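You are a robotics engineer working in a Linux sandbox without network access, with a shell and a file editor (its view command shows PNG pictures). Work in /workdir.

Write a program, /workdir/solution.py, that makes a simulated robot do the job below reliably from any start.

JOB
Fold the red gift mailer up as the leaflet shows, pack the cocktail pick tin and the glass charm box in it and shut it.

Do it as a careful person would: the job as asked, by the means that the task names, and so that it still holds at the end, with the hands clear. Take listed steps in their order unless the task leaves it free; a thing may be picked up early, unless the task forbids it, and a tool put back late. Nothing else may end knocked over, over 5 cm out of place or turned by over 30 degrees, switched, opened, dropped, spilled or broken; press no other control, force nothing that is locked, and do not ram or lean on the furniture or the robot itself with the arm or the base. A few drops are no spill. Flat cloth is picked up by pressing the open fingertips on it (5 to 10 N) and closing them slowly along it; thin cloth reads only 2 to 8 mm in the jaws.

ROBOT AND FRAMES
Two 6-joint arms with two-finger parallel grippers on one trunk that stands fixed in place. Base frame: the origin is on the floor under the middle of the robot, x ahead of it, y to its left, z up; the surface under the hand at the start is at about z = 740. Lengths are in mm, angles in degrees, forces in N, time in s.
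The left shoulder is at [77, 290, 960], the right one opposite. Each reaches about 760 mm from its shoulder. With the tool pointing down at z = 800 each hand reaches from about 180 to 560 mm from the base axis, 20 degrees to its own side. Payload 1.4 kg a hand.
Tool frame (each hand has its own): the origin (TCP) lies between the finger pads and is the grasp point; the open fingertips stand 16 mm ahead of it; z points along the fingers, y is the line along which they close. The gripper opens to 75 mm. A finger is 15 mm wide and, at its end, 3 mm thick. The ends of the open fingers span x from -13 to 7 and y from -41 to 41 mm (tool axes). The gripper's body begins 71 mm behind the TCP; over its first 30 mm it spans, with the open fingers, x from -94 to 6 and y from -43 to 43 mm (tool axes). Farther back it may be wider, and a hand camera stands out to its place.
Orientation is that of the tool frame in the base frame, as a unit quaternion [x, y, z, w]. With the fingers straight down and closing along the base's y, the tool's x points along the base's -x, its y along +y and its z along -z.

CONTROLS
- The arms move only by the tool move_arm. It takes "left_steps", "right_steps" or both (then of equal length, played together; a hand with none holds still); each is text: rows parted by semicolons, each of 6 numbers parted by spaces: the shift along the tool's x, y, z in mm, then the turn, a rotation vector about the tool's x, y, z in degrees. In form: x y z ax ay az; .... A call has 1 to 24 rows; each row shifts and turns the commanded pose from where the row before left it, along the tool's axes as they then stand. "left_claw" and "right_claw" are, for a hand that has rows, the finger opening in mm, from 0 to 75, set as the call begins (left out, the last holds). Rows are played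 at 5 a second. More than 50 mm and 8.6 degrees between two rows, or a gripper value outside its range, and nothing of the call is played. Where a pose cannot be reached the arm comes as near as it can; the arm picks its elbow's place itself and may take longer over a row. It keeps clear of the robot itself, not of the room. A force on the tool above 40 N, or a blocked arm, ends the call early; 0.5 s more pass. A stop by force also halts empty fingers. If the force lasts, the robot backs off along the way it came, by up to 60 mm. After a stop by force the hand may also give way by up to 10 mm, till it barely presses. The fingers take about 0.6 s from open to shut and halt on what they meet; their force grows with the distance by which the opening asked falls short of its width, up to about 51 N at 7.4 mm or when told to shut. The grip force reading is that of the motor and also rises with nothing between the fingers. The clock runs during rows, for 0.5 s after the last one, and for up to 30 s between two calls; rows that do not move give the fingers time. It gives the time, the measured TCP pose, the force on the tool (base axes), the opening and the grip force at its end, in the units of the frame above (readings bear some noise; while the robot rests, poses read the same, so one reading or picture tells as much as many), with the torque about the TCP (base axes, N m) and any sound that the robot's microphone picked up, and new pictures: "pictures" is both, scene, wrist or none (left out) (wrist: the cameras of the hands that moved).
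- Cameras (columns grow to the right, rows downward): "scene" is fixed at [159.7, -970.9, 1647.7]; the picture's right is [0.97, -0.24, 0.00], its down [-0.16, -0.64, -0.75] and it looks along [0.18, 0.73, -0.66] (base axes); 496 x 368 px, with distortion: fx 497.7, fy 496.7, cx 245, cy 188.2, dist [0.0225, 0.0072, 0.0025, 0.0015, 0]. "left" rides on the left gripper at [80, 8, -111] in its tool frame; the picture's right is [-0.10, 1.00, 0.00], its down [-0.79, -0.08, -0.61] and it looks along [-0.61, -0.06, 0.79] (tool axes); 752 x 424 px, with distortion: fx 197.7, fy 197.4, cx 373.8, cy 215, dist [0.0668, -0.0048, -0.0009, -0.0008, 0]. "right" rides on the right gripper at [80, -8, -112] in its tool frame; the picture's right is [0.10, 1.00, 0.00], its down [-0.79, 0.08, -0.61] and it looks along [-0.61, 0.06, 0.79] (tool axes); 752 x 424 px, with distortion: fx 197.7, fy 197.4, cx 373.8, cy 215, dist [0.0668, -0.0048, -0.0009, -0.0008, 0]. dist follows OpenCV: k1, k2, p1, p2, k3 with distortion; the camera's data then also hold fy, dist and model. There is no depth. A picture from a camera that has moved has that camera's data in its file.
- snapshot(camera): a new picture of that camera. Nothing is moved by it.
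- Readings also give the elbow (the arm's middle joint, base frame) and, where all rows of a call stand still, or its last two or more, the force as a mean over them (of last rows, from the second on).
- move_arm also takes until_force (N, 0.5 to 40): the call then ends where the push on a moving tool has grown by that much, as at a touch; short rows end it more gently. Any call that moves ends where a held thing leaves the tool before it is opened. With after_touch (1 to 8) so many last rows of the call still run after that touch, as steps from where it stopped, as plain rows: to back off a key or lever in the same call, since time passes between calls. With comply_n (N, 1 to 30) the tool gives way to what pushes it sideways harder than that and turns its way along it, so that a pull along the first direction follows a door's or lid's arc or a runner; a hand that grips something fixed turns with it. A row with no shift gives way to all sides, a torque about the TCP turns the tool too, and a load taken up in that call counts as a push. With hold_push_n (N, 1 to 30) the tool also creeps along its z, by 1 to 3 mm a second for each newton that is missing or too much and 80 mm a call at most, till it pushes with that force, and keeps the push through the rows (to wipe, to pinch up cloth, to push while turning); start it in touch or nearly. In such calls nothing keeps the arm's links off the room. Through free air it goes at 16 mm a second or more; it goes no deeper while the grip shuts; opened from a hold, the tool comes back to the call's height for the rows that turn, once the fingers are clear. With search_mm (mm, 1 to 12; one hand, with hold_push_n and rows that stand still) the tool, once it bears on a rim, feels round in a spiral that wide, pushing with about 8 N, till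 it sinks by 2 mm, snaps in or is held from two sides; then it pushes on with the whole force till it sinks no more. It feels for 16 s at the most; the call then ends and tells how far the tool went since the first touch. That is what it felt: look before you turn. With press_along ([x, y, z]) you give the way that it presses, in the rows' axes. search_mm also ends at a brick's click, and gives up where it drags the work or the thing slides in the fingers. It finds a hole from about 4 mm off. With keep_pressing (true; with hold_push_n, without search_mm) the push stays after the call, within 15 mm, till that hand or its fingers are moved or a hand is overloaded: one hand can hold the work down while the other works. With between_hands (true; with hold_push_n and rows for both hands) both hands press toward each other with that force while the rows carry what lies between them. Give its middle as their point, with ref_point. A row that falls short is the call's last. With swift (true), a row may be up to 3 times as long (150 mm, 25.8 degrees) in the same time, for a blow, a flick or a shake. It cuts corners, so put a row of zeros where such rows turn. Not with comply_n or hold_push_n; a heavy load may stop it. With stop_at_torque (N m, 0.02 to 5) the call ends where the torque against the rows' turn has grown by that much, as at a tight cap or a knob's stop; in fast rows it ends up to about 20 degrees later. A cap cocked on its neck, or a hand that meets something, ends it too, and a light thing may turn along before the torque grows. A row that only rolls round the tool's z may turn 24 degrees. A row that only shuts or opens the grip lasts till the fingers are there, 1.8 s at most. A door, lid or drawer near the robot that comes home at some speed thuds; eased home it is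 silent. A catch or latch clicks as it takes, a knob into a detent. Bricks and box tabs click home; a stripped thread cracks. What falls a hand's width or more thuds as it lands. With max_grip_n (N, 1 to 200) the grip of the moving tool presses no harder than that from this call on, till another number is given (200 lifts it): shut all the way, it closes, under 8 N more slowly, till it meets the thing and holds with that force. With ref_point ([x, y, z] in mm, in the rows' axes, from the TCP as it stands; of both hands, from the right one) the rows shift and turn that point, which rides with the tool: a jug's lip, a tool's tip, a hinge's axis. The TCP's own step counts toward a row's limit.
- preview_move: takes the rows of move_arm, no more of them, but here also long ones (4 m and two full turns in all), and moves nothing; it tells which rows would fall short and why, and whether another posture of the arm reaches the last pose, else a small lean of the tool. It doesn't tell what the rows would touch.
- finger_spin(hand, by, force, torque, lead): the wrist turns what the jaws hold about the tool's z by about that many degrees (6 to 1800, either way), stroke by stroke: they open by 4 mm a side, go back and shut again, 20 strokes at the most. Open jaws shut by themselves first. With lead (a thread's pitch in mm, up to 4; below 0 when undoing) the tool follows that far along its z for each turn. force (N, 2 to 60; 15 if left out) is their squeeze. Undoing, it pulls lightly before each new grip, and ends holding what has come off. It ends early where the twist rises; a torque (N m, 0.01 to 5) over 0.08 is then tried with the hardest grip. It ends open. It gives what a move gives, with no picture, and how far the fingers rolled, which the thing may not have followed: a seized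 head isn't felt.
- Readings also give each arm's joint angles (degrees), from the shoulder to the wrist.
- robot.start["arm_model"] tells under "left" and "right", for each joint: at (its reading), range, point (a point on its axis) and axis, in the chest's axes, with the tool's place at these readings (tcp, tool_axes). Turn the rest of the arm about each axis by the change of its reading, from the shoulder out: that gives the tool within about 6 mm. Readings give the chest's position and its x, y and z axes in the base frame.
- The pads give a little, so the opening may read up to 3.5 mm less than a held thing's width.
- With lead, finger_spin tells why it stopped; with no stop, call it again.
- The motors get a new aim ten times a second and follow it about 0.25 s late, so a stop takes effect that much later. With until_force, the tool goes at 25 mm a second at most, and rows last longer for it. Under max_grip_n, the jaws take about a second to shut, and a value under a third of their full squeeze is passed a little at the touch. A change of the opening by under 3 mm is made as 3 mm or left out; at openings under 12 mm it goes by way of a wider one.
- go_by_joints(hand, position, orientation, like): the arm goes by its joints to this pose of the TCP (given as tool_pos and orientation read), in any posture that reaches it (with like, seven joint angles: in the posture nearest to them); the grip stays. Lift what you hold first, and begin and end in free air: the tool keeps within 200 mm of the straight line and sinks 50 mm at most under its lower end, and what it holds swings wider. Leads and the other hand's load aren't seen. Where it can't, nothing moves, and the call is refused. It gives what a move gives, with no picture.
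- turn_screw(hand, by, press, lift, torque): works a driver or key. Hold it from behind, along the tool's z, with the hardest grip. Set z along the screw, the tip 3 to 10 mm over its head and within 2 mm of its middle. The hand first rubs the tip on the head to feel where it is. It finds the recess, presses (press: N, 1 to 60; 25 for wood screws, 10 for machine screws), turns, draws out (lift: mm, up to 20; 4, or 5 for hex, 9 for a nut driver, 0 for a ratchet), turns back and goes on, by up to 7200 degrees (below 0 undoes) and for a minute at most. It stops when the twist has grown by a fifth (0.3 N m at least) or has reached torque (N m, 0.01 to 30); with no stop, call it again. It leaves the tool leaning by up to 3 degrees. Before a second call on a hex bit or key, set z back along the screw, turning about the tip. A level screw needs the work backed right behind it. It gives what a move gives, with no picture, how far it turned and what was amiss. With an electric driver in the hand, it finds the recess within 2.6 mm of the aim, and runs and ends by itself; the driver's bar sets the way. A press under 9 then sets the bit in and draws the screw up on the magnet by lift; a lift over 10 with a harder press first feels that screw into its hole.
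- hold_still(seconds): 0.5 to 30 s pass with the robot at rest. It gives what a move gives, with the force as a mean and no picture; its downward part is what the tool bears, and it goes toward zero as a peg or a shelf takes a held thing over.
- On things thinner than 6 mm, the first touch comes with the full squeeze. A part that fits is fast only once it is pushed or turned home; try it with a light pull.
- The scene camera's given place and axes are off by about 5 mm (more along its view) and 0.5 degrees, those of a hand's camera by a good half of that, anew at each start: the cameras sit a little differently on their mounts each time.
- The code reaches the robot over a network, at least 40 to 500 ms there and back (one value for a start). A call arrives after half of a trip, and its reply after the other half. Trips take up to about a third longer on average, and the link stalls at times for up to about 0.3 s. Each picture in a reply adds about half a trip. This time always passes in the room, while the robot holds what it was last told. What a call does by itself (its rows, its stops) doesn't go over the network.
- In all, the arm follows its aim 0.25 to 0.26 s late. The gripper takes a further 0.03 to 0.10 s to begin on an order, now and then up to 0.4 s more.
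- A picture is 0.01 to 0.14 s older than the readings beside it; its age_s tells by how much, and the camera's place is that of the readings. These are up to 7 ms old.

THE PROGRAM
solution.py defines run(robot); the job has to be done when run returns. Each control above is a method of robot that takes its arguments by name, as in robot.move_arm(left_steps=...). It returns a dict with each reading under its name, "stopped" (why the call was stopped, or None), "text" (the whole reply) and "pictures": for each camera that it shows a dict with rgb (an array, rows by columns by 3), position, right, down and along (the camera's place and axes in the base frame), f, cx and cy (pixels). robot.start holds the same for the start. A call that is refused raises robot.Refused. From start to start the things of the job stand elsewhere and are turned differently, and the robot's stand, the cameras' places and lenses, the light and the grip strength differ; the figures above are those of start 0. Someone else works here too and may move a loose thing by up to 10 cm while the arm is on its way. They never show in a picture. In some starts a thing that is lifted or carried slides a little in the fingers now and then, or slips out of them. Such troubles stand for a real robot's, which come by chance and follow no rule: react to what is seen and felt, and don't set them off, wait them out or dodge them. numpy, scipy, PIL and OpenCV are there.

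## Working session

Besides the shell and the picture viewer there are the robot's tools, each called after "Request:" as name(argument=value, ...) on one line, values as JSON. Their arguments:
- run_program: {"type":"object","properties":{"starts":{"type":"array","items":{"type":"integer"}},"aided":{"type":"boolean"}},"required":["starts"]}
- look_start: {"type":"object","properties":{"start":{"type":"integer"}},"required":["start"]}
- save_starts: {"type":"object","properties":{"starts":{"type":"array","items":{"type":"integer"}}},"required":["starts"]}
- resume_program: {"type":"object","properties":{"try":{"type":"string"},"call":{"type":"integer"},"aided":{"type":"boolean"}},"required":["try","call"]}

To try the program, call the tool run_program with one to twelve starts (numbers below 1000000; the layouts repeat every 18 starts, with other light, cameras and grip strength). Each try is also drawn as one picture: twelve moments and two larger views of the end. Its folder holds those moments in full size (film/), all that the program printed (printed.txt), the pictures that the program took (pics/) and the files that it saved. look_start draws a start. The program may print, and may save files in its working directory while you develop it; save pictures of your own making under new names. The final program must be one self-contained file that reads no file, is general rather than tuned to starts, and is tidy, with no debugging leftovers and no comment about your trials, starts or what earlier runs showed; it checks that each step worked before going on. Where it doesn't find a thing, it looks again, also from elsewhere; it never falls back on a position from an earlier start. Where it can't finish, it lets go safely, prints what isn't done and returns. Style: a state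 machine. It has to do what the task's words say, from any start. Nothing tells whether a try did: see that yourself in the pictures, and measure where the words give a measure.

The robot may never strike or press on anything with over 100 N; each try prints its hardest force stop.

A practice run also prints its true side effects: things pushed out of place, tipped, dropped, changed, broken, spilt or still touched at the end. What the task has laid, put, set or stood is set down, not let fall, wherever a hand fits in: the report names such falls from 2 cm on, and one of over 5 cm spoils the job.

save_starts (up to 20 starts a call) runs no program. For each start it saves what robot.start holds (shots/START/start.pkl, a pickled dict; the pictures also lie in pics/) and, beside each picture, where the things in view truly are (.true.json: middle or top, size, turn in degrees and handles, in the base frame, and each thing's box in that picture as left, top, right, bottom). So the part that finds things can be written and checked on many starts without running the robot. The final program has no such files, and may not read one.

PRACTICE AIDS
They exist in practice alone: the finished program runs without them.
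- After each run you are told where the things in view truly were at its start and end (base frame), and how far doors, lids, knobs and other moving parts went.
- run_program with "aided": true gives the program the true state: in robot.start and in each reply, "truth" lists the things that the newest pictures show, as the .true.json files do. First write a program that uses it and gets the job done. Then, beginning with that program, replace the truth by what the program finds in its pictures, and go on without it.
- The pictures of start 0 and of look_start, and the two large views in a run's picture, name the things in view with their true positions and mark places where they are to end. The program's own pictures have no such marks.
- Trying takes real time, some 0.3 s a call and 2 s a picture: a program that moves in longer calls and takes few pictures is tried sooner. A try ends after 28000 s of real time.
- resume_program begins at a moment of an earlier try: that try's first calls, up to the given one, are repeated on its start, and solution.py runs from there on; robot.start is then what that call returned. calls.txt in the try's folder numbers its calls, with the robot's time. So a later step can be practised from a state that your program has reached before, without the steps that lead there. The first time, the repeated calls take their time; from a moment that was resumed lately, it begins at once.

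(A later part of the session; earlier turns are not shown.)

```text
start 33: the program ran to its end; ended at 1196 s after 531 calls; force stops 0; side effects: none; picture: runs/088_start33/film.png
truly, at the start (base frame, mm): red gift mailer middle [293.0, 103.0, 741.0], turned -89.0 degrees; cocktail pick tin middle [357.0, 416.0, 749.0], turned -106.0 degrees; red gift mailer inside top [297.0, 103.0, 743.0], turned -89.0 degrees; glass charm box middle [399.0, -287.0, 750.0], turned 176.0 degrees; red gift mailer left wall top middle [289.0, 263.0, 741.0], turned to 0.0 degrees (shut 90.0, open 0.0); red gift mailer left inner wall middle [289.0, 297.0, 741.0], turned to 0.0 degrees (shut 90.0, open 0.0); red gift mailer left outer wall middle [290.0, 228.0, 741.0], turned to -0.0 degrees (shut 90.0, open 0.0); red gift mailer left front ear middle [204.0, 216.0, 741.0], turned to -0.0 degrees (shut 90.0, open 0.0); red gift mailer left back ear middle [377.0, 220.0, 741.0], turned to 0.0 degrees (shut 90.0, open 0.0); red gift mailer left lid wing middle [465.0, 212.0, 741.0], turned to 0.0 degrees (shut 90.0, open 0.0); red gift mailer front wall middle [205.0, 101.0, 741.0], turned to 0.0 degrees (shut 90.0, open 0.0); red gift mailer back wall middle [381.0, 105.0, 741.0], turned to -0.0 degrees (shut 90.0, open 0.0); red gift mailer lid middle [467.0, 107.0, 741.0], turned to -0.0 degrees (shut 90.0, open 0.0); red gift mailer right outer wall middle [296.0, -22.0, 741.0], turned to -0.0 degrees (shut 90.0, open 0.0); red gift mailer right front ear middle [209.0, -14.0, 741.0], turned to -0.0 degrees (shut 90.0, open 0.0); red gift mailer right back ear middle [382.0, -10.0, 741.0], turned to 0.0 degrees (shut 90.0, open 0.0)
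truly, at the end (base frame, mm): red gift mailer middle [335.0, -16.0, 741.0], turned -84.0 degrees; red gift mailer right wall top middle [345.0, -105.0, 805.0], turned to 81.5 degrees (shut 90.0, open 0.0); red gift mailer left wall top middle [325.0, 74.0, 805.0], turned to 80.7 degrees (shut 90.0, open 0.0); red gift mailer right lid wing middle [339.0, -98.0, 801.0], turned to 88.6 degrees (shut 90.0, open 0.0); red gift mailer left lid wing middle [322.0, 66.0, 801.0], turned to 88.6 degrees (shut 90.0, open 0.0); red gift mailer right outer wall middle [345.0, -109.0, 773.0], turned to 89.6 degrees (shut 90.0, open 0.0); red gift mailer left outer wall middle [325.0, 77.0, 773.0], turned to 89.6 degrees (shut 90.0, open 0.0); red gift mailer right inner wall middle [344.0, -102.0, 775.0], turned to 97.8 degrees (shut 90.0, open 0.0); red gift mailer tuck flap middle [263.0, -23.0, 827.0], turned to 48.6 degrees (shut 90.0, open 0.0); red gift mailer lid middle [338.0, -15.0, 823.0], turned to 69.7 degrees (shut 90.0, open 0.0); red gift mailer front wall middle [280.0, -22.0, 773.0], turned to 91.1 degrees (shut 90.0, open 0.0); mailer leaflet middle [690.0, 54.0, 873.0], turned -86.0 degrees
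truly, parts that move: red gift mailer left wall top turns from 90 (shut) to 0 (open) degrees: 0 at the start, -0.4 to 99.4 on the way, 80.7 at the end; red gift mailer left inner wall turns from 90 (shut) to 0 (open) degrees: 0 at the start, 0 to 104.5 on the way, 98.6 at the end; red gift mailer left outer wall turns from 90 (shut) to 0 (open) degrees: -0 at the start, -1.2 to 90.4 on the way, 89.6 at the end; red gift mailer left front ear turns from 90 (shut) to 0 (open) degrees: -0 at the start, -11.4 to 149.3 on the way, 89.5 at the end; red gift mailer left back ear turns from 90 (shut) to 0 (open) degrees: 0 at the start, -19 to 150.5 on the way, 89.5 at the end; red gift mailer left lid wing turns from 90 (shut) to 0 (open) degrees: 0 at the start, -0.9 to 88.9 on the way, 88.6 at the end; red gift mailer front wall turns from 90 (shut) to 0 (open) degrees: 0 at the start, 0 to 140.4 on the way, 91.1 at the end; red gift mailer back wall turns from 90 (shut) to 0 (open) degrees: -0 at the start, -0 to 144.6 on the way, 91.2 at the end
Not done: could not shut the lid (state shut_lid; the steps after it are not done either).

start 34: the program ran to its end; ended at 1102 s after 506 calls; force stops 0; side effects: none; picture: runs/088_start34/film.png
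truly, at the start (base frame, mm): red gift mailer middle [373.0, -68.0, 741.0], turned -86.0 degrees; cocktail pick tin middle [479.0, 395.0, 749.0], turned -172.0 degrees; red gift mailer inside top [377.0, -67.0, 743.0], turned -86.0 degrees; glass charm box middle [507.0, -287.0, 750.0], turned -13.0 degrees; red gift mailer front wall middle [285.0, -74.0, 741.0], turned to 0.0 degrees (shut 90.0, open 0.0); red gift mailer right front ear middle [294.0, -188.0, 741.0], turned to -0.0 degrees (shut 90.0, open 0.0); red gift mailer right outer wall middle [381.0, -192.0, 741.0], turned to -0.0 degrees (shut 90.0, open 0.0); red gift mailer right wall top middle [384.0, -227.0, 741.0], turned to 0.0 degrees (shut 90.0, open 0.0); red gift mailer left inner wall middle [359.0, 126.0, 741.0], turned to 0.0 degrees (shut 90.0, open 0.0); red gift mailer right inner wall middle [386.0, -261.0, 741.0], turned to 0.0 degrees (shut 90.0, open 0.0); red gift mailer left wall top middle [362.0, 92.0, 741.0], turned to 0.0 degrees (shut 90.0, open 0.0); red gift mailer back wall middle [461.0, -62.0, 741.0], turned to -0.0 degrees (shut 90.0, open 0.0); red gift mailer right back ear middle [467.0, -176.0, 741.0], turned to 0.0 degrees (shut 90.0, open 0.0); red gift mailer left front ear middle [278.0, 41.0, 741.0], turned to -0.0 degrees (shut 90.0, open 0.0); red gift mailer left outer wall middle [364.0, 57.0, 741.0], turned to -0.0 degrees (shut 90.0, open 0.0); red gift mailer left back ear middle [451.0, 53.0, 741.0], turned to 0.0 degrees (shut 90.0, open 0.0)
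truly, at the end (base frame, mm): red gift mailer left wall top middle [361.0, 94.0, 805.0], turned to 81.0 degrees (shut 90.0, open 0.0); red gift mailer right wall top middle [342.0, -86.0, 805.0], turned to 83.0 degrees (shut 90.0, open 0.0); red gift mailer left outer wall middle [362.0, 97.0, 773.0], turned to 89.6 degrees (shut 90.0, open 0.0); red gift mailer right outer wall middle [342.0, -89.0, 773.0], turned to 89.6 degrees (shut 90.0, open 0.0); red gift mailer left inner wall middle [361.0, 90.0, 775.0], turned to 98.3 degrees (shut 90.0, open 0.0); red gift mailer right inner wall middle [343.0, -82.0, 774.0], turned to 96.3 degrees (shut 90.0, open 0.0); red gift mailer lid middle [352.0, 4.0, 802.0], turned to 91.5 degrees (shut 90.0, open 0.0); red gift mailer front wall middle [295.0, 10.0, 773.0], turned to 89.3 degrees (shut 90.0, open 0.0); red gift mailer tuck flap middle [298.0, 10.0, 772.0], turned to 88.1 degrees (shut 90.0, open 0.0); red gift mailer back wall middle [407.0, -2.0, 773.0], turned to 91.0 degrees (shut 90.0, open 0.0)
truly, parts that move: red gift mailer front wall turns from 90 (shut) to 0 (open) degrees: 0 at the start, 0 to 138.7 on the way, 89.3 at the end; red gift mailer right front ear turns from 90 (shut) to 0 (open) degrees: -0 at the start, -7.8 to 148.9 on the way, 89.5 at the end; red gift mailer right outer wall turns from 90 (shut) to 0 (open) degrees: -0 at the start, -0.2 to 90.4 on the way, 89.6 at the end; red gift mailer right wall top turns from 90 (shut) to 0 (open) degrees: 0 at the start, -0.4 to 99.1 on the way, 83 at the end; red gift mailer left inner wall turns from 90 (shut) to 0 (open) degrees: 0 at the start, 0 to 110.2 on the way, 98.3 at the end; red gift mailer right inner wall turns from 90 (shut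) to 0 (open) degrees: 0 at the start, 0 to 110.5 on the way, 96.3 at the end; red gift mailer left wall top turns from 90 (shut) to 0 (open) degrees: 0 at the start, -0.2 to 99.3 on the way, 81 at the end; red gift mailer back wall turns from 90 (shut) to 0 (open) degrees: -0 at the start, -0 to 144.5 on the way, 91 at the end
pack: the cocktail pick tin is not where it was
pack: the cocktail pick tin is not where it was
pack: the cocktail pick tin is not where it was
The mailer is folded, packed and shut.

start 35: the program ran to its end; ended at 1135 s after 506 calls; force stops 0; side effects: none; picture: runs/088_start35/film.png
truly, at the start (base frame, mm): red gift mailer middle [268.0, 10.0, 741.0], turned -76.0 degrees; cocktail pick tin middle [365.0, 291.0, 749.0], turned 25.0 degrees; red gift mailer inside top [272.0, 11.0, 743.0], turned -76.0 degrees; glass charm box middle [370.0, -314.0, 750.0], turned -113.0 degrees; red gift mailer right outer wall middle [298.0, -112.0, 741.0], turned to -0.0 degrees (shut 90.0, open 0.0); red gift mailer right front ear middle [212.0, -122.0, 741.0], turned to -0.0 degrees (shut 90.0, open 0.0); red gift mailer right wall top middle [306.0, -145.0, 741.0], turned to 0.0 degrees (shut 90.0, open 0.0); red gift mailer right inner wall middle [315.0, -179.0, 741.0], turned to 0.0 degrees (shut 90.0, open 0.0); red gift mailer front wall middle [183.0, -11.0, 741.0], turned to 0.0 degrees (shut 90.0, open 0.0); red gift mailer right back ear middle [380.0, -81.0, 741.0], turned to 0.0 degrees (shut 90.0, open 0.0); red gift mailer back wall middle [354.0, 31.0, 741.0], turned to -0.0 degrees (shut 90.0, open 0.0); red gift mailer right lid wing middle [463.0, -51.0, 741.0], turned to 0.0 degrees (shut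 90.0, open 0.0); red gift mailer left front ear middle [157.0, 101.0, 741.0], turned to -0.0 degrees (shut 90.0, open 0.0); red gift mailer left outer wall middle [239.0, 131.0, 741.0], turned to -0.0 degrees (shut 90.0, open 0.0); red gift mailer lid middle [438.0, 51.0, 741.0], turned to -0.0 degrees (shut 90.0, open 0.0); red gift mailer left inner wall middle [222.0, 198.0, 741.0], turned to 0.0 degrees (shut 90.0, open 0.0)
truly, at the end (base frame, mm): red gift mailer left wall top middle [378.0, 91.0, 805.0], turned to 79.2 degrees (shut 90.0, open 0.0); red gift mailer right wall top middle [389.0, -89.0, 805.0], turned to 80.5 degrees (shut 90.0, open 0.0); red gift mailer left outer wall middle [378.0, 94.0, 773.0], turned to 89.7 degrees (shut 90.0, open 0.0); red gift mailer right outer wall middle [390.0, -92.0, 773.0], turned to 89.6 degrees (shut 90.0, open 0.0); red gift mailer left inner wall middle [378.0, 87.0, 775.0], turned to 100.1 degrees (shut 90.0, open 0.0); red gift mailer right inner wall middle [389.0, -85.0, 775.0], turned to 98.8 degrees (shut 90.0, open 0.0); red gift mailer right lid wing middle [390.0, -81.0, 779.0], turned to 89.0 degrees (shut 90.0, open 0.0); red gift mailer lid middle [384.0, 1.0, 802.0], turned to 91.5 degrees (shut 90.0, open 0.0); red gift mailer front wall middle [327.0, -3.0, 773.0], turned to 89.3 degrees (shut 90.0, open 0.0); red gift mailer tuck flap middle [330.0, -2.0, 772.0], turned to 88.1 degrees (shut 90.0, open 0.0); red gift mailer back wall middle [439.0, 4.0, 773.0], turned to 90.9 degrees (shut 90.0, open 0.0); mailer leaflet middle [687.0, 42.0, 873.0], turned -77.0 degrees
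truly, parts that move: red gift mailer right outer wall turns from 90 (shut) to 0 (open) degrees: -0 at the start, -1.7 to 90.4 on the way, 89.6 at the end; red gift mailer right front ear turns from 90 (shut) to 0 (open) degrees: -0 at the start, -12.8 to 149.3 on the way, 89.5 at the end; red gift mailer right wall top turns from 90 (shut) to 0 (open) degrees: 0 at the start, -0.2 to 98.1 on the way, 80.5 at the end; red gift mailer right inner wall turns from 90 (shut) to 0 (open) degrees: 0 at the start, 0 to 110.4 on the way, 98.8 at the end; red gift mailer front wall turns from 90 (shut) to 0 (open) degrees: 0 at the start, 0 to 141.1 on the way, 89.3 at the end; red gift mailer right back ear turns from 90 (shut) to 0 (open) degrees: 0 at the start, -11.6 to 154.9 on the way, 89.5 at the end; red gift mailer back wall turns from 90 (shut) to 0 (open) degrees: -0 at the start, -0 to 141.7 on the way, 90.9 at the end; red gift mailer right lid wing turns from 90 (shut) to 0 (open) degrees: 0 at the start, 0 to 89.6 on the way, 89 at the end
shut_lid: a pose is out of reach
The mailer is folded, packed and shut.

start 36: the program ran to its end; ended at 748 s after 361 calls; force stops 0; side effects: none; picture: runs/088_start36/film.png
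truly, at the start (base frame, mm): red gift mailer middle [328.0, -20.0, 741.0], turned -52.0 degrees; cocktail pick tin middle [361.0, 320.0, 749.0], turned -172.0 degrees; red gift mailer inside top [331.0, -18.0, 743.0], turned -52.0 degrees; glass charm box middle [355.0, -288.0, 750.0], turned -124.0 degrees; red gift mailer left back ear middle [324.0, 124.0, 741.0], turned to 0.0 degrees (shut 90.0, open 0.0); red gift mailer right front ear middle [331.0, -164.0, 741.0], turned to -0.0 degrees (shut 90.0, open 0.0); red gift mailer front wall middle [259.0, -75.0, 741.0], turned to 0.0 degrees (shut 90.0, open 0.0); red gift mailer left outer wall middle [250.0, 78.0, 741.0], turned to -0.0 degrees (shut 90.0, open 0.0); red gift mailer left wall top middle [228.0, 105.0, 741.0], turned to 0.0 degrees (shut 90.0, open 0.0); red gift mailer right outer wall middle [405.0, -118.0, 741.0], turned to -0.0 degrees (shut 90.0, open 0.0); red gift mailer back wall middle [397.0, 35.0, 741.0], turned to -0.0 degrees (shut 90.0, open 0.0); red gift mailer left lid wing middle [399.0, 171.0, 741.0], turned to 0.0 degrees (shut 90.0, open 0.0); red gift mailer left inner wall middle [207.0, 132.0, 741.0], turned to 0.0 degrees (shut 90.0, open 0.0); red gift mailer right wall top middle [427.0, -145.0, 741.0], turned to 0.0 degrees (shut 90.0, open 0.0); red gift mailer right inner wall middle [448.0, -172.0, 741.0], turned to 0.0 degrees (shut 90.0, open 0.0); red gift mailer lid middle [464.0, 88.0, 741.0], turned to -0.0 degrees (shut 90.0, open 0.0)
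truly, at the end (base frame, mm): red gift mailer middle [416.0, -1.0, 741.0], turned -91.0 degrees; cocktail pick tin middle [361.0, 320.0, 749.0], turned -172.0 degrees; red gift mailer inside top [420.0, -1.0, 743.0], turned -91.0 degrees; glass charm box middle [391.0, -348.0, 750.0], turned -90.0 degrees; red gift mailer right lid wing middle [474.0, -107.0, 860.0], turned to 1.4 degrees (shut 90.0, open 0.0); red gift mailer left lid wing middle [476.0, 104.0, 860.0], turned to 2.3 degrees (shut 90.0, open 0.0); red gift mailer right wall top middle [415.0, -91.0, 805.0], turned to 79.4 degrees (shut 90.0, open 0.0); red gift mailer left wall top middle [417.0, 89.0, 805.0], turned to 80.5 degrees (shut 90.0, open 0.0); red gift mailer right outer wall middle [415.0, -95.0, 773.0], turned to 89.6 degrees (shut 90.0, open 0.0); red gift mailer right inner wall middle [415.0, -87.0, 775.0], turned to 99.8 degrees (shut 90.0, open 0.0); red gift mailer left outer wall middle [417.0, 92.0, 773.0], turned to 89.6 degrees (shut 90.0, open 0.0); red gift mailer left inner wall middle [417.0, 85.0, 775.0], turned to 98.8 degrees (shut 90.0, open 0.0); red gift mailer tuck flap middle [479.0, -2.0, 942.0], turned to -0.2 degrees (shut 90.0, open 0.0); red gift mailer lid middle [476.0, -2.0, 859.0], turned to -1.3 degrees (shut 90.0, open 0.0); red gift mailer front wall middle [359.0, -1.0, 773.0], turned to 89.0 degrees (shut 90.0, open 0.0); red gift mailer back wall middle [473.0, -2.0, 773.0], turned to 89.1 degrees (shut 90.0, open 0.0)
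truly, parts that move: red gift mailer left back ear turns from 90 (shut) to 0 (open) degrees: 0 at the start, -16.6 to 156.5 on the way, 89.5 at the end; red gift mailer right front ear turns from 90 (shut) to 0 (open) degrees: -0 at the start, -9.3 to 148.7 on the way, 89.5 at the end; red gift mailer front wall turns from 90 (shut) to 0 (open) degrees: 0 at the start, 0 to 139.4 on the way, 89 at the end; red gift mailer left outer wall turns from 90 (shut) to 0 (open) degrees: -0 at the start, -1.3 to 90.4 on the way, 89.6 at the end; red gift mailer left wall top turns from 90 (shut) to 0 (open) degrees: 0 at the start, -0.4 to 99.4 on the way, 80.5 at the end; red gift mailer right outer wall turns from 90 (shut) to 0 (open) degrees: -0 at the start, -0.4 to 90.4 on the way, 89.6 at the end; red gift mailer back wall turns from 90 (shut) to 0 (open) degrees: -0 at the start, -0 to 143.7 on the way, 89.1 at the end; red gift mailer left lid wing turns from 90 (shut) to 0 (open) degrees: 0 at the start, -0.4 to 18.2 on the way, 2.3 at the end
pack: the cocktail pick tin is not where it was
pack: the cocktail pick tin is not where it was
pack: the cocktail pick tin is not where it was
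pack: the cocktail pick tin is not where it was
pack: the cocktail pick tin is not where it was
Not done: could not pack the cocktail pick tin (state pack; the steps after it are not done either).

start 38: the program ran to its end; ended at 983 s after 426 calls; force stops 0; side effects: none; picture: runs/088_start38/film.png
truly, at the start (base frame, mm): red gift mailer middle [342.0, 15.0, 741.0], turned -93.0 degrees; cocktail pick tin middle [411.0, 360.0, 749.0], turned 155.0 degrees; red gift mailer inside top [346.0, 14.0, 743.0], turned -93.0 degrees; glass charm box middle [402.0, -323.0, 750.0], turned 70.0 degrees; red gift mailer right outer wall middle [336.0, -110.0, 741.0], turned to -0.0 degrees (shut 90.0, open 0.0); red gift mailer right wall top middle [334.0, -145.0, 741.0], turned to 0.0 degrees (shut 90.0, open 0.0); red gift mailer right front ear middle [250.0, -96.0, 741.0], turned to -0.0 degrees (shut 90.0, open 0.0); red gift mailer right inner wall middle [332.0, -179.0, 741.0], turned to 0.0 degrees (shut 90.0, open 0.0); red gift mailer left front ear middle [262.0, 134.0, 741.0], turned to -0.0 degrees (shut 90.0, open 0.0); red gift mailer left wall top middle [351.0, 174.0, 741.0], turned to 0.0 degrees (shut 90.0, open 0.0); red gift mailer left outer wall middle [349.0, 139.0, 741.0], turned to -0.0 degrees (shut 90.0, open 0.0); red gift mailer left inner wall middle [353.0, 208.0, 741.0], turned to 0.0 degrees (shut 90.0, open 0.0); red gift mailer right back ear middle [423.0, -105.0, 741.0], turned to 0.0 degrees (shut 90.0, open 0.0); red gift mailer front wall middle [255.0, 19.0, 741.0], turned to 0.0 degrees (shut 90.0, open 0.0); red gift mailer left back ear middle [435.0, 125.0, 741.0], turned to 0.0 degrees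 (shut 90.0, open 0.0); red gift mailer back wall middle [431.0, 10.0, 741.0], turned to -0.0 degrees (shut 90.0, open 0.0)
truly, at the end (base frame, mm): red gift mailer left wall top middle [400.0, 82.0, 805.0], turned to 79.4 degrees (shut 90.0, open 0.0); red gift mailer right wall top middle [380.0, -98.0, 805.0], turned to 79.3 degrees (shut 90.0, open 0.0); red gift mailer left outer wall middle [400.0, 85.0, 773.0], turned to 89.7 degrees (shut 90.0, open 0.0); red gift mailer left inner wall middle [399.0, 78.0, 775.0], turned to 99.9 degrees (shut 90.0, open 0.0); red gift mailer right outer wall middle [379.0, -101.0, 773.0], turned to 89.7 degrees (shut 90.0, open 0.0); red gift mailer right inner wall middle [380.0, -94.0, 775.0], turned to 99.9 degrees (shut 90.0, open 0.0); red gift mailer right lid wing middle [382.0, -90.0, 779.0], turned to 89.0 degrees (shut 90.0, open 0.0); red gift mailer lid middle [390.0, -8.0, 802.0], turned to 91.5 degrees (shut 90.0, open 0.0); red gift mailer front wall middle [333.0, -2.0, 773.0], turned to 89.3 degrees (shut 90.0, open 0.0); red gift mailer tuck flap middle [336.0, -2.0, 772.0], turned to 88.1 degrees (shut 90.0, open 0.0); red gift mailer back wall middle [445.0, -14.0, 773.0], turned to 90.9 degrees (shut 90.0, open 0.0); mailer leaflet middle [770.0, 70.0, 873.0], turned -75.0 degrees
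truly, parts that move: red gift mailer right outer wall turns from 90 (shut) to 0 (open) degrees: -0 at the start, -1.7 to 90.4 on the way, 89.7 at the end; red gift mailer right wall top turns from 90 (shut) to 0 (open) degrees: 0 at the start, -0.2 to 98.9 on the way, 79.3 at the end; red gift mailer right front ear turns from 90 (shut) to 0 (open) degrees: -0 at the start, -12.2 to 148.6 on the way, 89.5 at the end; red gift mailer right inner wall turns from 90 (shut) to 0 (open) degrees: 0 at the start, -0.1 to 110.6 on the way, 99.9 at the end; red gift mailer left front ear turns from 90 (shut) to 0 (open) degrees: -0 at the start, -12.2 to 149 on the way, 89.5 at the end; red gift mailer left wall top turns from 90 (shut) to 0 (open) degrees: 0 at the start, -0.3 to 99.3 on the way, 79.4 at the end; red gift mailer left outer wall turns from 90 (shut) to 0 (open) degrees: -0 at the start, -2.5 to 90.4 on the way, 89.7 at the end; red gift mailer left inner wall turns from 90 (shut) to 0 (open) degrees: 0 at the start, 0 to 110.1 on the way, 99.9 at the end
The mailer is folded, packed and shut.

start 39: the program ran to its end; ended at 174 s after 73 calls; force stops 0; side effects: none; picture: runs/088_start39/film.png
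truly, at the start (base frame, mm): red gift mailer middle [371.0, 92.0, 741.0], turned -125.0 degrees; cocktail pick tin middle [424.0, 456.0, 749.0], turned -92.0 degrees; red gift mailer inside top [374.0, 89.0, 743.0], turned -125.0 degrees; glass charm box middle [438.0, -262.0, 750.0], turned -17.0 degrees; red gift mailer right back ear middle [376.0, -52.0, 741.0], turned to 0.0 degrees (shut 90.0, open 0.0); red gift mailer right inner wall middle [260.0, -67.0, 741.0], turned to 0.0 degrees (shut 90.0, open 0.0); red gift mailer right wall top middle [280.0, -39.0, 741.0], turned to 0.0 degrees (shut 90.0, open 0.0); red gift mailer right outer wall middle [300.0, -11.0, 741.0], turned to -0.0 degrees (shut 90.0, open 0.0); red gift mailer right lid wing middle [454.0, -95.0, 741.0], turned to 0.0 degrees (shut 90.0, open 0.0); red gift mailer front wall middle [299.0, 142.0, 741.0], turned to 0.0 degrees (shut 90.0, open 0.0); red gift mailer right front ear middle [234.0, 47.0, 741.0], turned to -0.0 degrees (shut 90.0, open 0.0); red gift mailer back wall middle [443.0, 41.0, 741.0], turned to -0.0 degrees (shut 90.0, open 0.0); red gift mailer left front ear middle [366.0, 236.0, 741.0], turned to -0.0 degrees (shut 90.0, open 0.0); red gift mailer lid middle [514.0, -8.0, 741.0], turned to -0.0 degrees (shut 90.0, open 0.0); red gift mailer left outer wall middle [443.0, 194.0, 741.0], turned to -0.0 degrees (shut 90.0, open 0.0); red gift mailer left wall top middle [463.0, 223.0, 741.0], turned to 0.0 degrees (shut 90.0, open 0.0)
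truly, at the end (base frame, mm): red gift mailer middle [287.0, 5.0, 741.0], turned -91.0 degrees; cocktail pick tin middle [424.0, 456.0, 749.0], turned -92.0 degrees; red gift mailer inside top [291.0, 5.0, 743.0], turned -91.0 degrees; glass charm box middle [411.0, -344.0, 750.0], turned 91.0 degrees; red gift mailer right inner wall middle [283.0, -189.0, 742.0], turned to 0.0 degrees (shut 90.0, open 0.0); red gift mailer left inner wall middle [291.0, 199.0, 742.0], turned to 0.0 degrees (shut 90.0, open 0.0); red gift mailer right wall top middle [283.0, -155.0, 742.0], turned to 0.0 degrees (shut 90.0, open 0.0); red gift mailer left wall top middle [291.0, 165.0, 742.0], turned to 0.2 degrees (shut 90.0, open 0.0); red gift mailer right outer wall middle [284.0, -120.0, 742.0], turned to 0.0 degrees (shut 90.0, open 0.0); red gift mailer left outer wall middle [290.0, 130.0, 742.0], turned to 0.0 degrees (shut 90.0, open 0.0); red gift mailer right back ear middle [371.0, -112.0, 741.0], turned to -0.0 degrees (shut 90.0, open 0.0); red gift mailer left front ear middle [203.0, 122.0, 742.0], turned to 0.0 degrees (shut 90.0, open 0.0); red gift mailer left back ear middle [376.0, 118.0, 741.0], turned to 0.0 degrees (shut 90.0, open 0.0); red gift mailer right front ear middle [198.0, -108.0, 742.0], turned to 0.0 degrees (shut 90.0, open 0.0); red gift mailer right lid wing middle [459.0, -104.0, 742.0], turned to 0.0 degrees (shut 90.0, open 0.0); red gift mailer left lid wing middle [464.0, 107.0, 742.0], turned to 0.0 degrees (shut 90.0, open 0.0)
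truly, parts that move: red gift mailer right back ear turns from 90 (shut) to 0 (open) degrees: 0 at the start, 0 to 0 on the way, -0 at the end; red gift mailer right inner wall turns from 90 (shut) to 0 (open) degrees: 0 at the start, 0 to 0 on the way, 0 at the end; red gift mailer right wall top turns from 90 (shut) to 0 (open) degrees: 0 at the start, 0 to 0 on the way, 0 at the end; red gift mailer right outer wall turns from 90 (shut) to 0 (open) degrees: -0 at the start, -0 to -0 on the way, 0 at the end; red gift mailer right lid wing turns from 90 (shut) to 0 (open) degrees: 0 at the start, 0 to 0 on the way, 0 at the end; red gift mailer front wall turns from 90 (shut) to 0 (open) degrees: 0 at the start, 0 to 0 on the way, 0 at the end; red gift mailer right front ear turns from 90 (shut) to 0 (open) degrees: -0 at the start, -0 to -0 on the way, 0 at the end; red gift mailer back wall turns from 90 (shut) to 0 (open) degrees: -0 at the start, -0 to -0 on the way, -0 at the end
Not done: could not calibrate the arms (state calibrate; the steps after it are not done either).

start 43: the program ran to its end; ended at 1161 s after 477 calls; force stops 0; side effects: none; picture: runs/088_start43/film.png
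truly, at the start (base frame, mm): red gift mailer middle [379.0, 107.0, 741.0], turned -51.0 degrees; cocktail pick tin middle [495.0, 467.0, 749.0], turned 14.0 degrees; red gift mailer inside top [382.0, 110.0, 743.0], turned -51.0 degrees; glass charm box middle [486.0, -268.0, 750.0], turned -95.0 degrees; red gift mailer left outer wall middle [300.0, 205.0, 741.0], turned to -0.0 degrees (shut 90.0, open 0.0); red gift mailer left back ear middle [374.0, 251.0, 741.0], turned to 0.0 degrees (shut 90.0, open 0.0); red gift mailer left wall top middle [278.0, 232.0, 741.0], turned to 0.0 degrees (shut 90.0, open 0.0); red gift mailer left inner wall middle [257.0, 259.0, 741.0], turned to 0.0 degrees (shut 90.0, open 0.0); red gift mailer left front ear middle [239.0, 143.0, 741.0], turned to -0.0 degrees (shut 90.0, open 0.0); red gift mailer back wall middle [447.0, 163.0, 741.0], turned to -0.0 degrees (shut 90.0, open 0.0); red gift mailer left lid wing middle [449.0, 299.0, 741.0], turned to 0.0 degrees (shut 90.0, open 0.0); red gift mailer front wall middle [310.0, 52.0, 741.0], turned to 0.0 degrees (shut 90.0, open 0.0); red gift mailer lid middle [514.0, 217.0, 741.0], turned to -0.0 degrees (shut 90.0, open 0.0); red gift mailer right back ear middle [518.0, 72.0, 741.0], turned to 0.0 degrees (shut 90.0, open 0.0); red gift mailer right outer wall middle [457.0, 10.0, 741.0], turned to -0.0 degrees (shut 90.0, open 0.0); red gift mailer tuck flap middle [579.0, 269.0, 741.0], turned to -0.0 degrees (shut 90.0, open 0.0)
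truly, at the end (base frame, mm): red gift mailer left wall top middle [388.0, 93.0, 805.0], turned to 81.5 degrees (shut 90.0, open 0.0); red gift mailer right wall top middle [390.0, -87.0, 805.0], turned to 79.2 degrees (shut 90.0, open 0.0); red gift mailer left outer wall middle [388.0, 96.0, 773.0], turned to 89.6 degrees (shut 90.0, open 0.0); red gift mailer left inner wall middle [388.0, 89.0, 775.0], turned to 97.7 degrees (shut 90.0, open 0.0); red gift mailer right outer wall middle [390.0, -91.0, 773.0], turned to 89.7 degrees (shut 90.0, open 0.0); red gift mailer right inner wall middle [390.0, -84.0, 775.0], turned to 100.0 degrees (shut 90.0, open 0.0); red gift mailer lid middle [389.0, 3.0, 802.0], turned to 91.5 degrees (shut 90.0, open 0.0); red gift mailer front wall middle [332.0, 2.0, 773.0], turned to 89.4 degrees (shut 90.0, open 0.0); red gift mailer back wall middle [445.0, 3.0, 773.0], turned to 90.9 degrees (shut 90.0, open 0.0)
truly, parts that move: red gift mailer left outer wall turns from 90 (shut) to 0 (open) degrees: -0 at the start, -2.3 to 90.4 on the way, 89.6 at the end; red gift mailer left back ear turns from 90 (shut) to 0 (open) degrees: 0 at the start, -18.6 to 157.1 on the way, 89.5 at the end; red gift mailer left wall top turns from 90 (shut) to 0 (open) degrees: 0 at the start, -0.4 to 99.4 on the way, 81.5 at the end; red gift mailer left inner wall turns from 90 (shut) to 0 (open) degrees: 0 at the start, 0 to 110.4 on the way, 97.7 at the end; red gift mailer left front ear turns from 90 (shut) to 0 (open) degrees: -0 at the start, -12.5 to 148.9 on the way, 89.5 at the end; red gift mailer back wall turns from 90 (shut) to 0 (open) degrees: -0 at the start, -0 to 144.4 on the way, 90.9 at the end; red gift mailer left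 lid wing turns from 90 (shut) to 0 (open) degrees: 0 at the start, -1.5 to 89 on the way, 89 at the end; red gift mailer front wall turns from 90 (shut) to 0 (open) degrees: 0 at the start, 0 to 140.9 on the way, 89.4 at the end
shut_lid: a pose is out of reach
The mailer is folded, packed and shut.

start 44: the program ran to its end; ended at 1291 s after 516 calls; force stops 0; side effects: none; picture: runs/088_start44/film.png
truly, at the start (base frame, mm): red gift mailer middle [391.0, 191.0, 741.0], turned -121.0 degrees; cocktail pick tin middle [486.0, 500.0, 749.0], turned -88.0 degrees; red gift mailer inside top [394.0, 189.0, 743.0], turned -121.0 degrees; glass charm box middle [456.0, -222.0, 750.0], turned 85.0 degrees; red gift mailer front wall middle [315.0, 237.0, 741.0], turned to 0.0 degrees (shut 90.0, open 0.0); red gift mailer left front ear middle [375.0, 335.0, 741.0], turned to -0.0 degrees (shut 90.0, open 0.0); red gift mailer right front ear middle [257.0, 137.0, 741.0], turned to -0.0 degrees (shut 90.0, open 0.0); red gift mailer left outer wall middle [455.0, 299.0, 741.0], turned to -0.0 degrees (shut 90.0, open 0.0); red gift mailer right outer wall middle [326.0, 84.0, 741.0], turned to -0.0 degrees (shut 90.0, open 0.0); red gift mailer left wall top middle [473.0, 329.0, 741.0], turned to 0.0 degrees (shut 90.0, open 0.0); red gift mailer back wall middle [466.0, 146.0, 741.0], turned to -0.0 degrees (shut 90.0, open 0.0); red gift mailer right wall top middle [308.0, 54.0, 741.0], turned to 0.0 degrees (shut 90.0, open 0.0); red gift mailer left inner wall middle [490.0, 358.0, 741.0], turned to 0.0 degrees (shut 90.0, open 0.0); red gift mailer left back ear middle [524.0, 245.0, 741.0], turned to 0.0 degrees (shut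 90.0, open 0.0); red gift mailer right inner wall middle [291.0, 25.0, 741.0], turned to 0.0 degrees (shut 90.0, open 0.0); red gift mailer right back ear middle [406.0, 48.0, 741.0], turned to 0.0 degrees (shut 90.0, open 0.0)
truly, at the end (base frame, mm): red gift mailer middle [329.0, -1.0, 741.0], turned -99.0 degrees; cocktail pick tin middle [347.0, 1.0, 752.0], turned 77.0 degrees; glass charm box middle [343.0, 2.0, 771.0], turned 77.0 degrees; red gift mailer left wall top middle [343.0, 88.0, 805.0], turned to 81.5 degrees (shut 90.0, open 0.0); red gift mailer left lid wing middle [337.0, 81.0, 801.0], turned to 88.6 degrees (shut 90.0, open 0.0); red gift mailer right wall top middle [316.0, -90.0, 805.0], turned to 82.3 degrees (shut 90.0, open 0.0); red gift mailer left outer wall middle [343.0, 91.0, 773.0], turned to 89.6 degrees (shut 90.0, open 0.0); red gift mailer right lid wing middle [312.0, -82.0, 801.0], turned to 88.6 degrees (shut 90.0, open 0.0); red gift mailer right outer wall middle [315.0, -94.0, 773.0], turned to 89.6 degrees (shut 90.0, open 0.0); red gift mailer tuck flap middle [256.0, 10.0, 831.0], turned to 40.4 degrees (shut 90.0, open 0.0); red gift mailer lid middle [333.0, -2.0, 823.0], turned to 69.5 degrees (shut 90.0, open 0.0); red gift mailer front wall middle [274.0, 7.0, 773.0], turned to 90.4 degrees (shut 90.0, open 0.0)
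truly, parts that move: red gift mailer front wall turns from 90 (shut) to 0 (open) degrees: 0 at the start, 0 to 141.7 on the way, 90.4 at the end; red gift mailer left front ear turns from 90 (shut) to 0 (open) degrees: -0 at the start, -14.1 to 149.1 on the way, 89.5 at the end; red gift mailer right front ear turns from 90 (shut) to 0 (open) degrees: -0 at the start, -14.1 to 148.7 on the way, 89.5 at the end; red gift mailer left outer wall turns from 90 (shut) to 0 (open) degrees: -0 at the start, -1.1 to 90.4 on the way, 89.6 at the end; red gift mailer right outer wall turns from 90 (shut) to 0 (open) degrees: -0 at the start, -0 to 90.4 on the way, 89.6 at the end; red gift mailer left wall top turns from 90 (shut) to 0 (open) degrees: 0 at the start, -0.3 to 99.3 on the way, 81.5 at the end; red gift mailer back wall turns from 90 (shut) to 0 (open) degrees: -0 at the start, -0 to 143.1 on the way, 91.2 at the end; red gift mailer right wall top turns from 90 (shut) to 0 (open) degrees: 0 at the start, -0.4 to 99 on the way, 82.3 at the end
shut_lid: a pose was out of reach
shut_lid: a pose was out of reach
shut_lid: a pose was out of reach
Not done: could not shut the lid (state shut_lid; the steps after it are not done either).
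```

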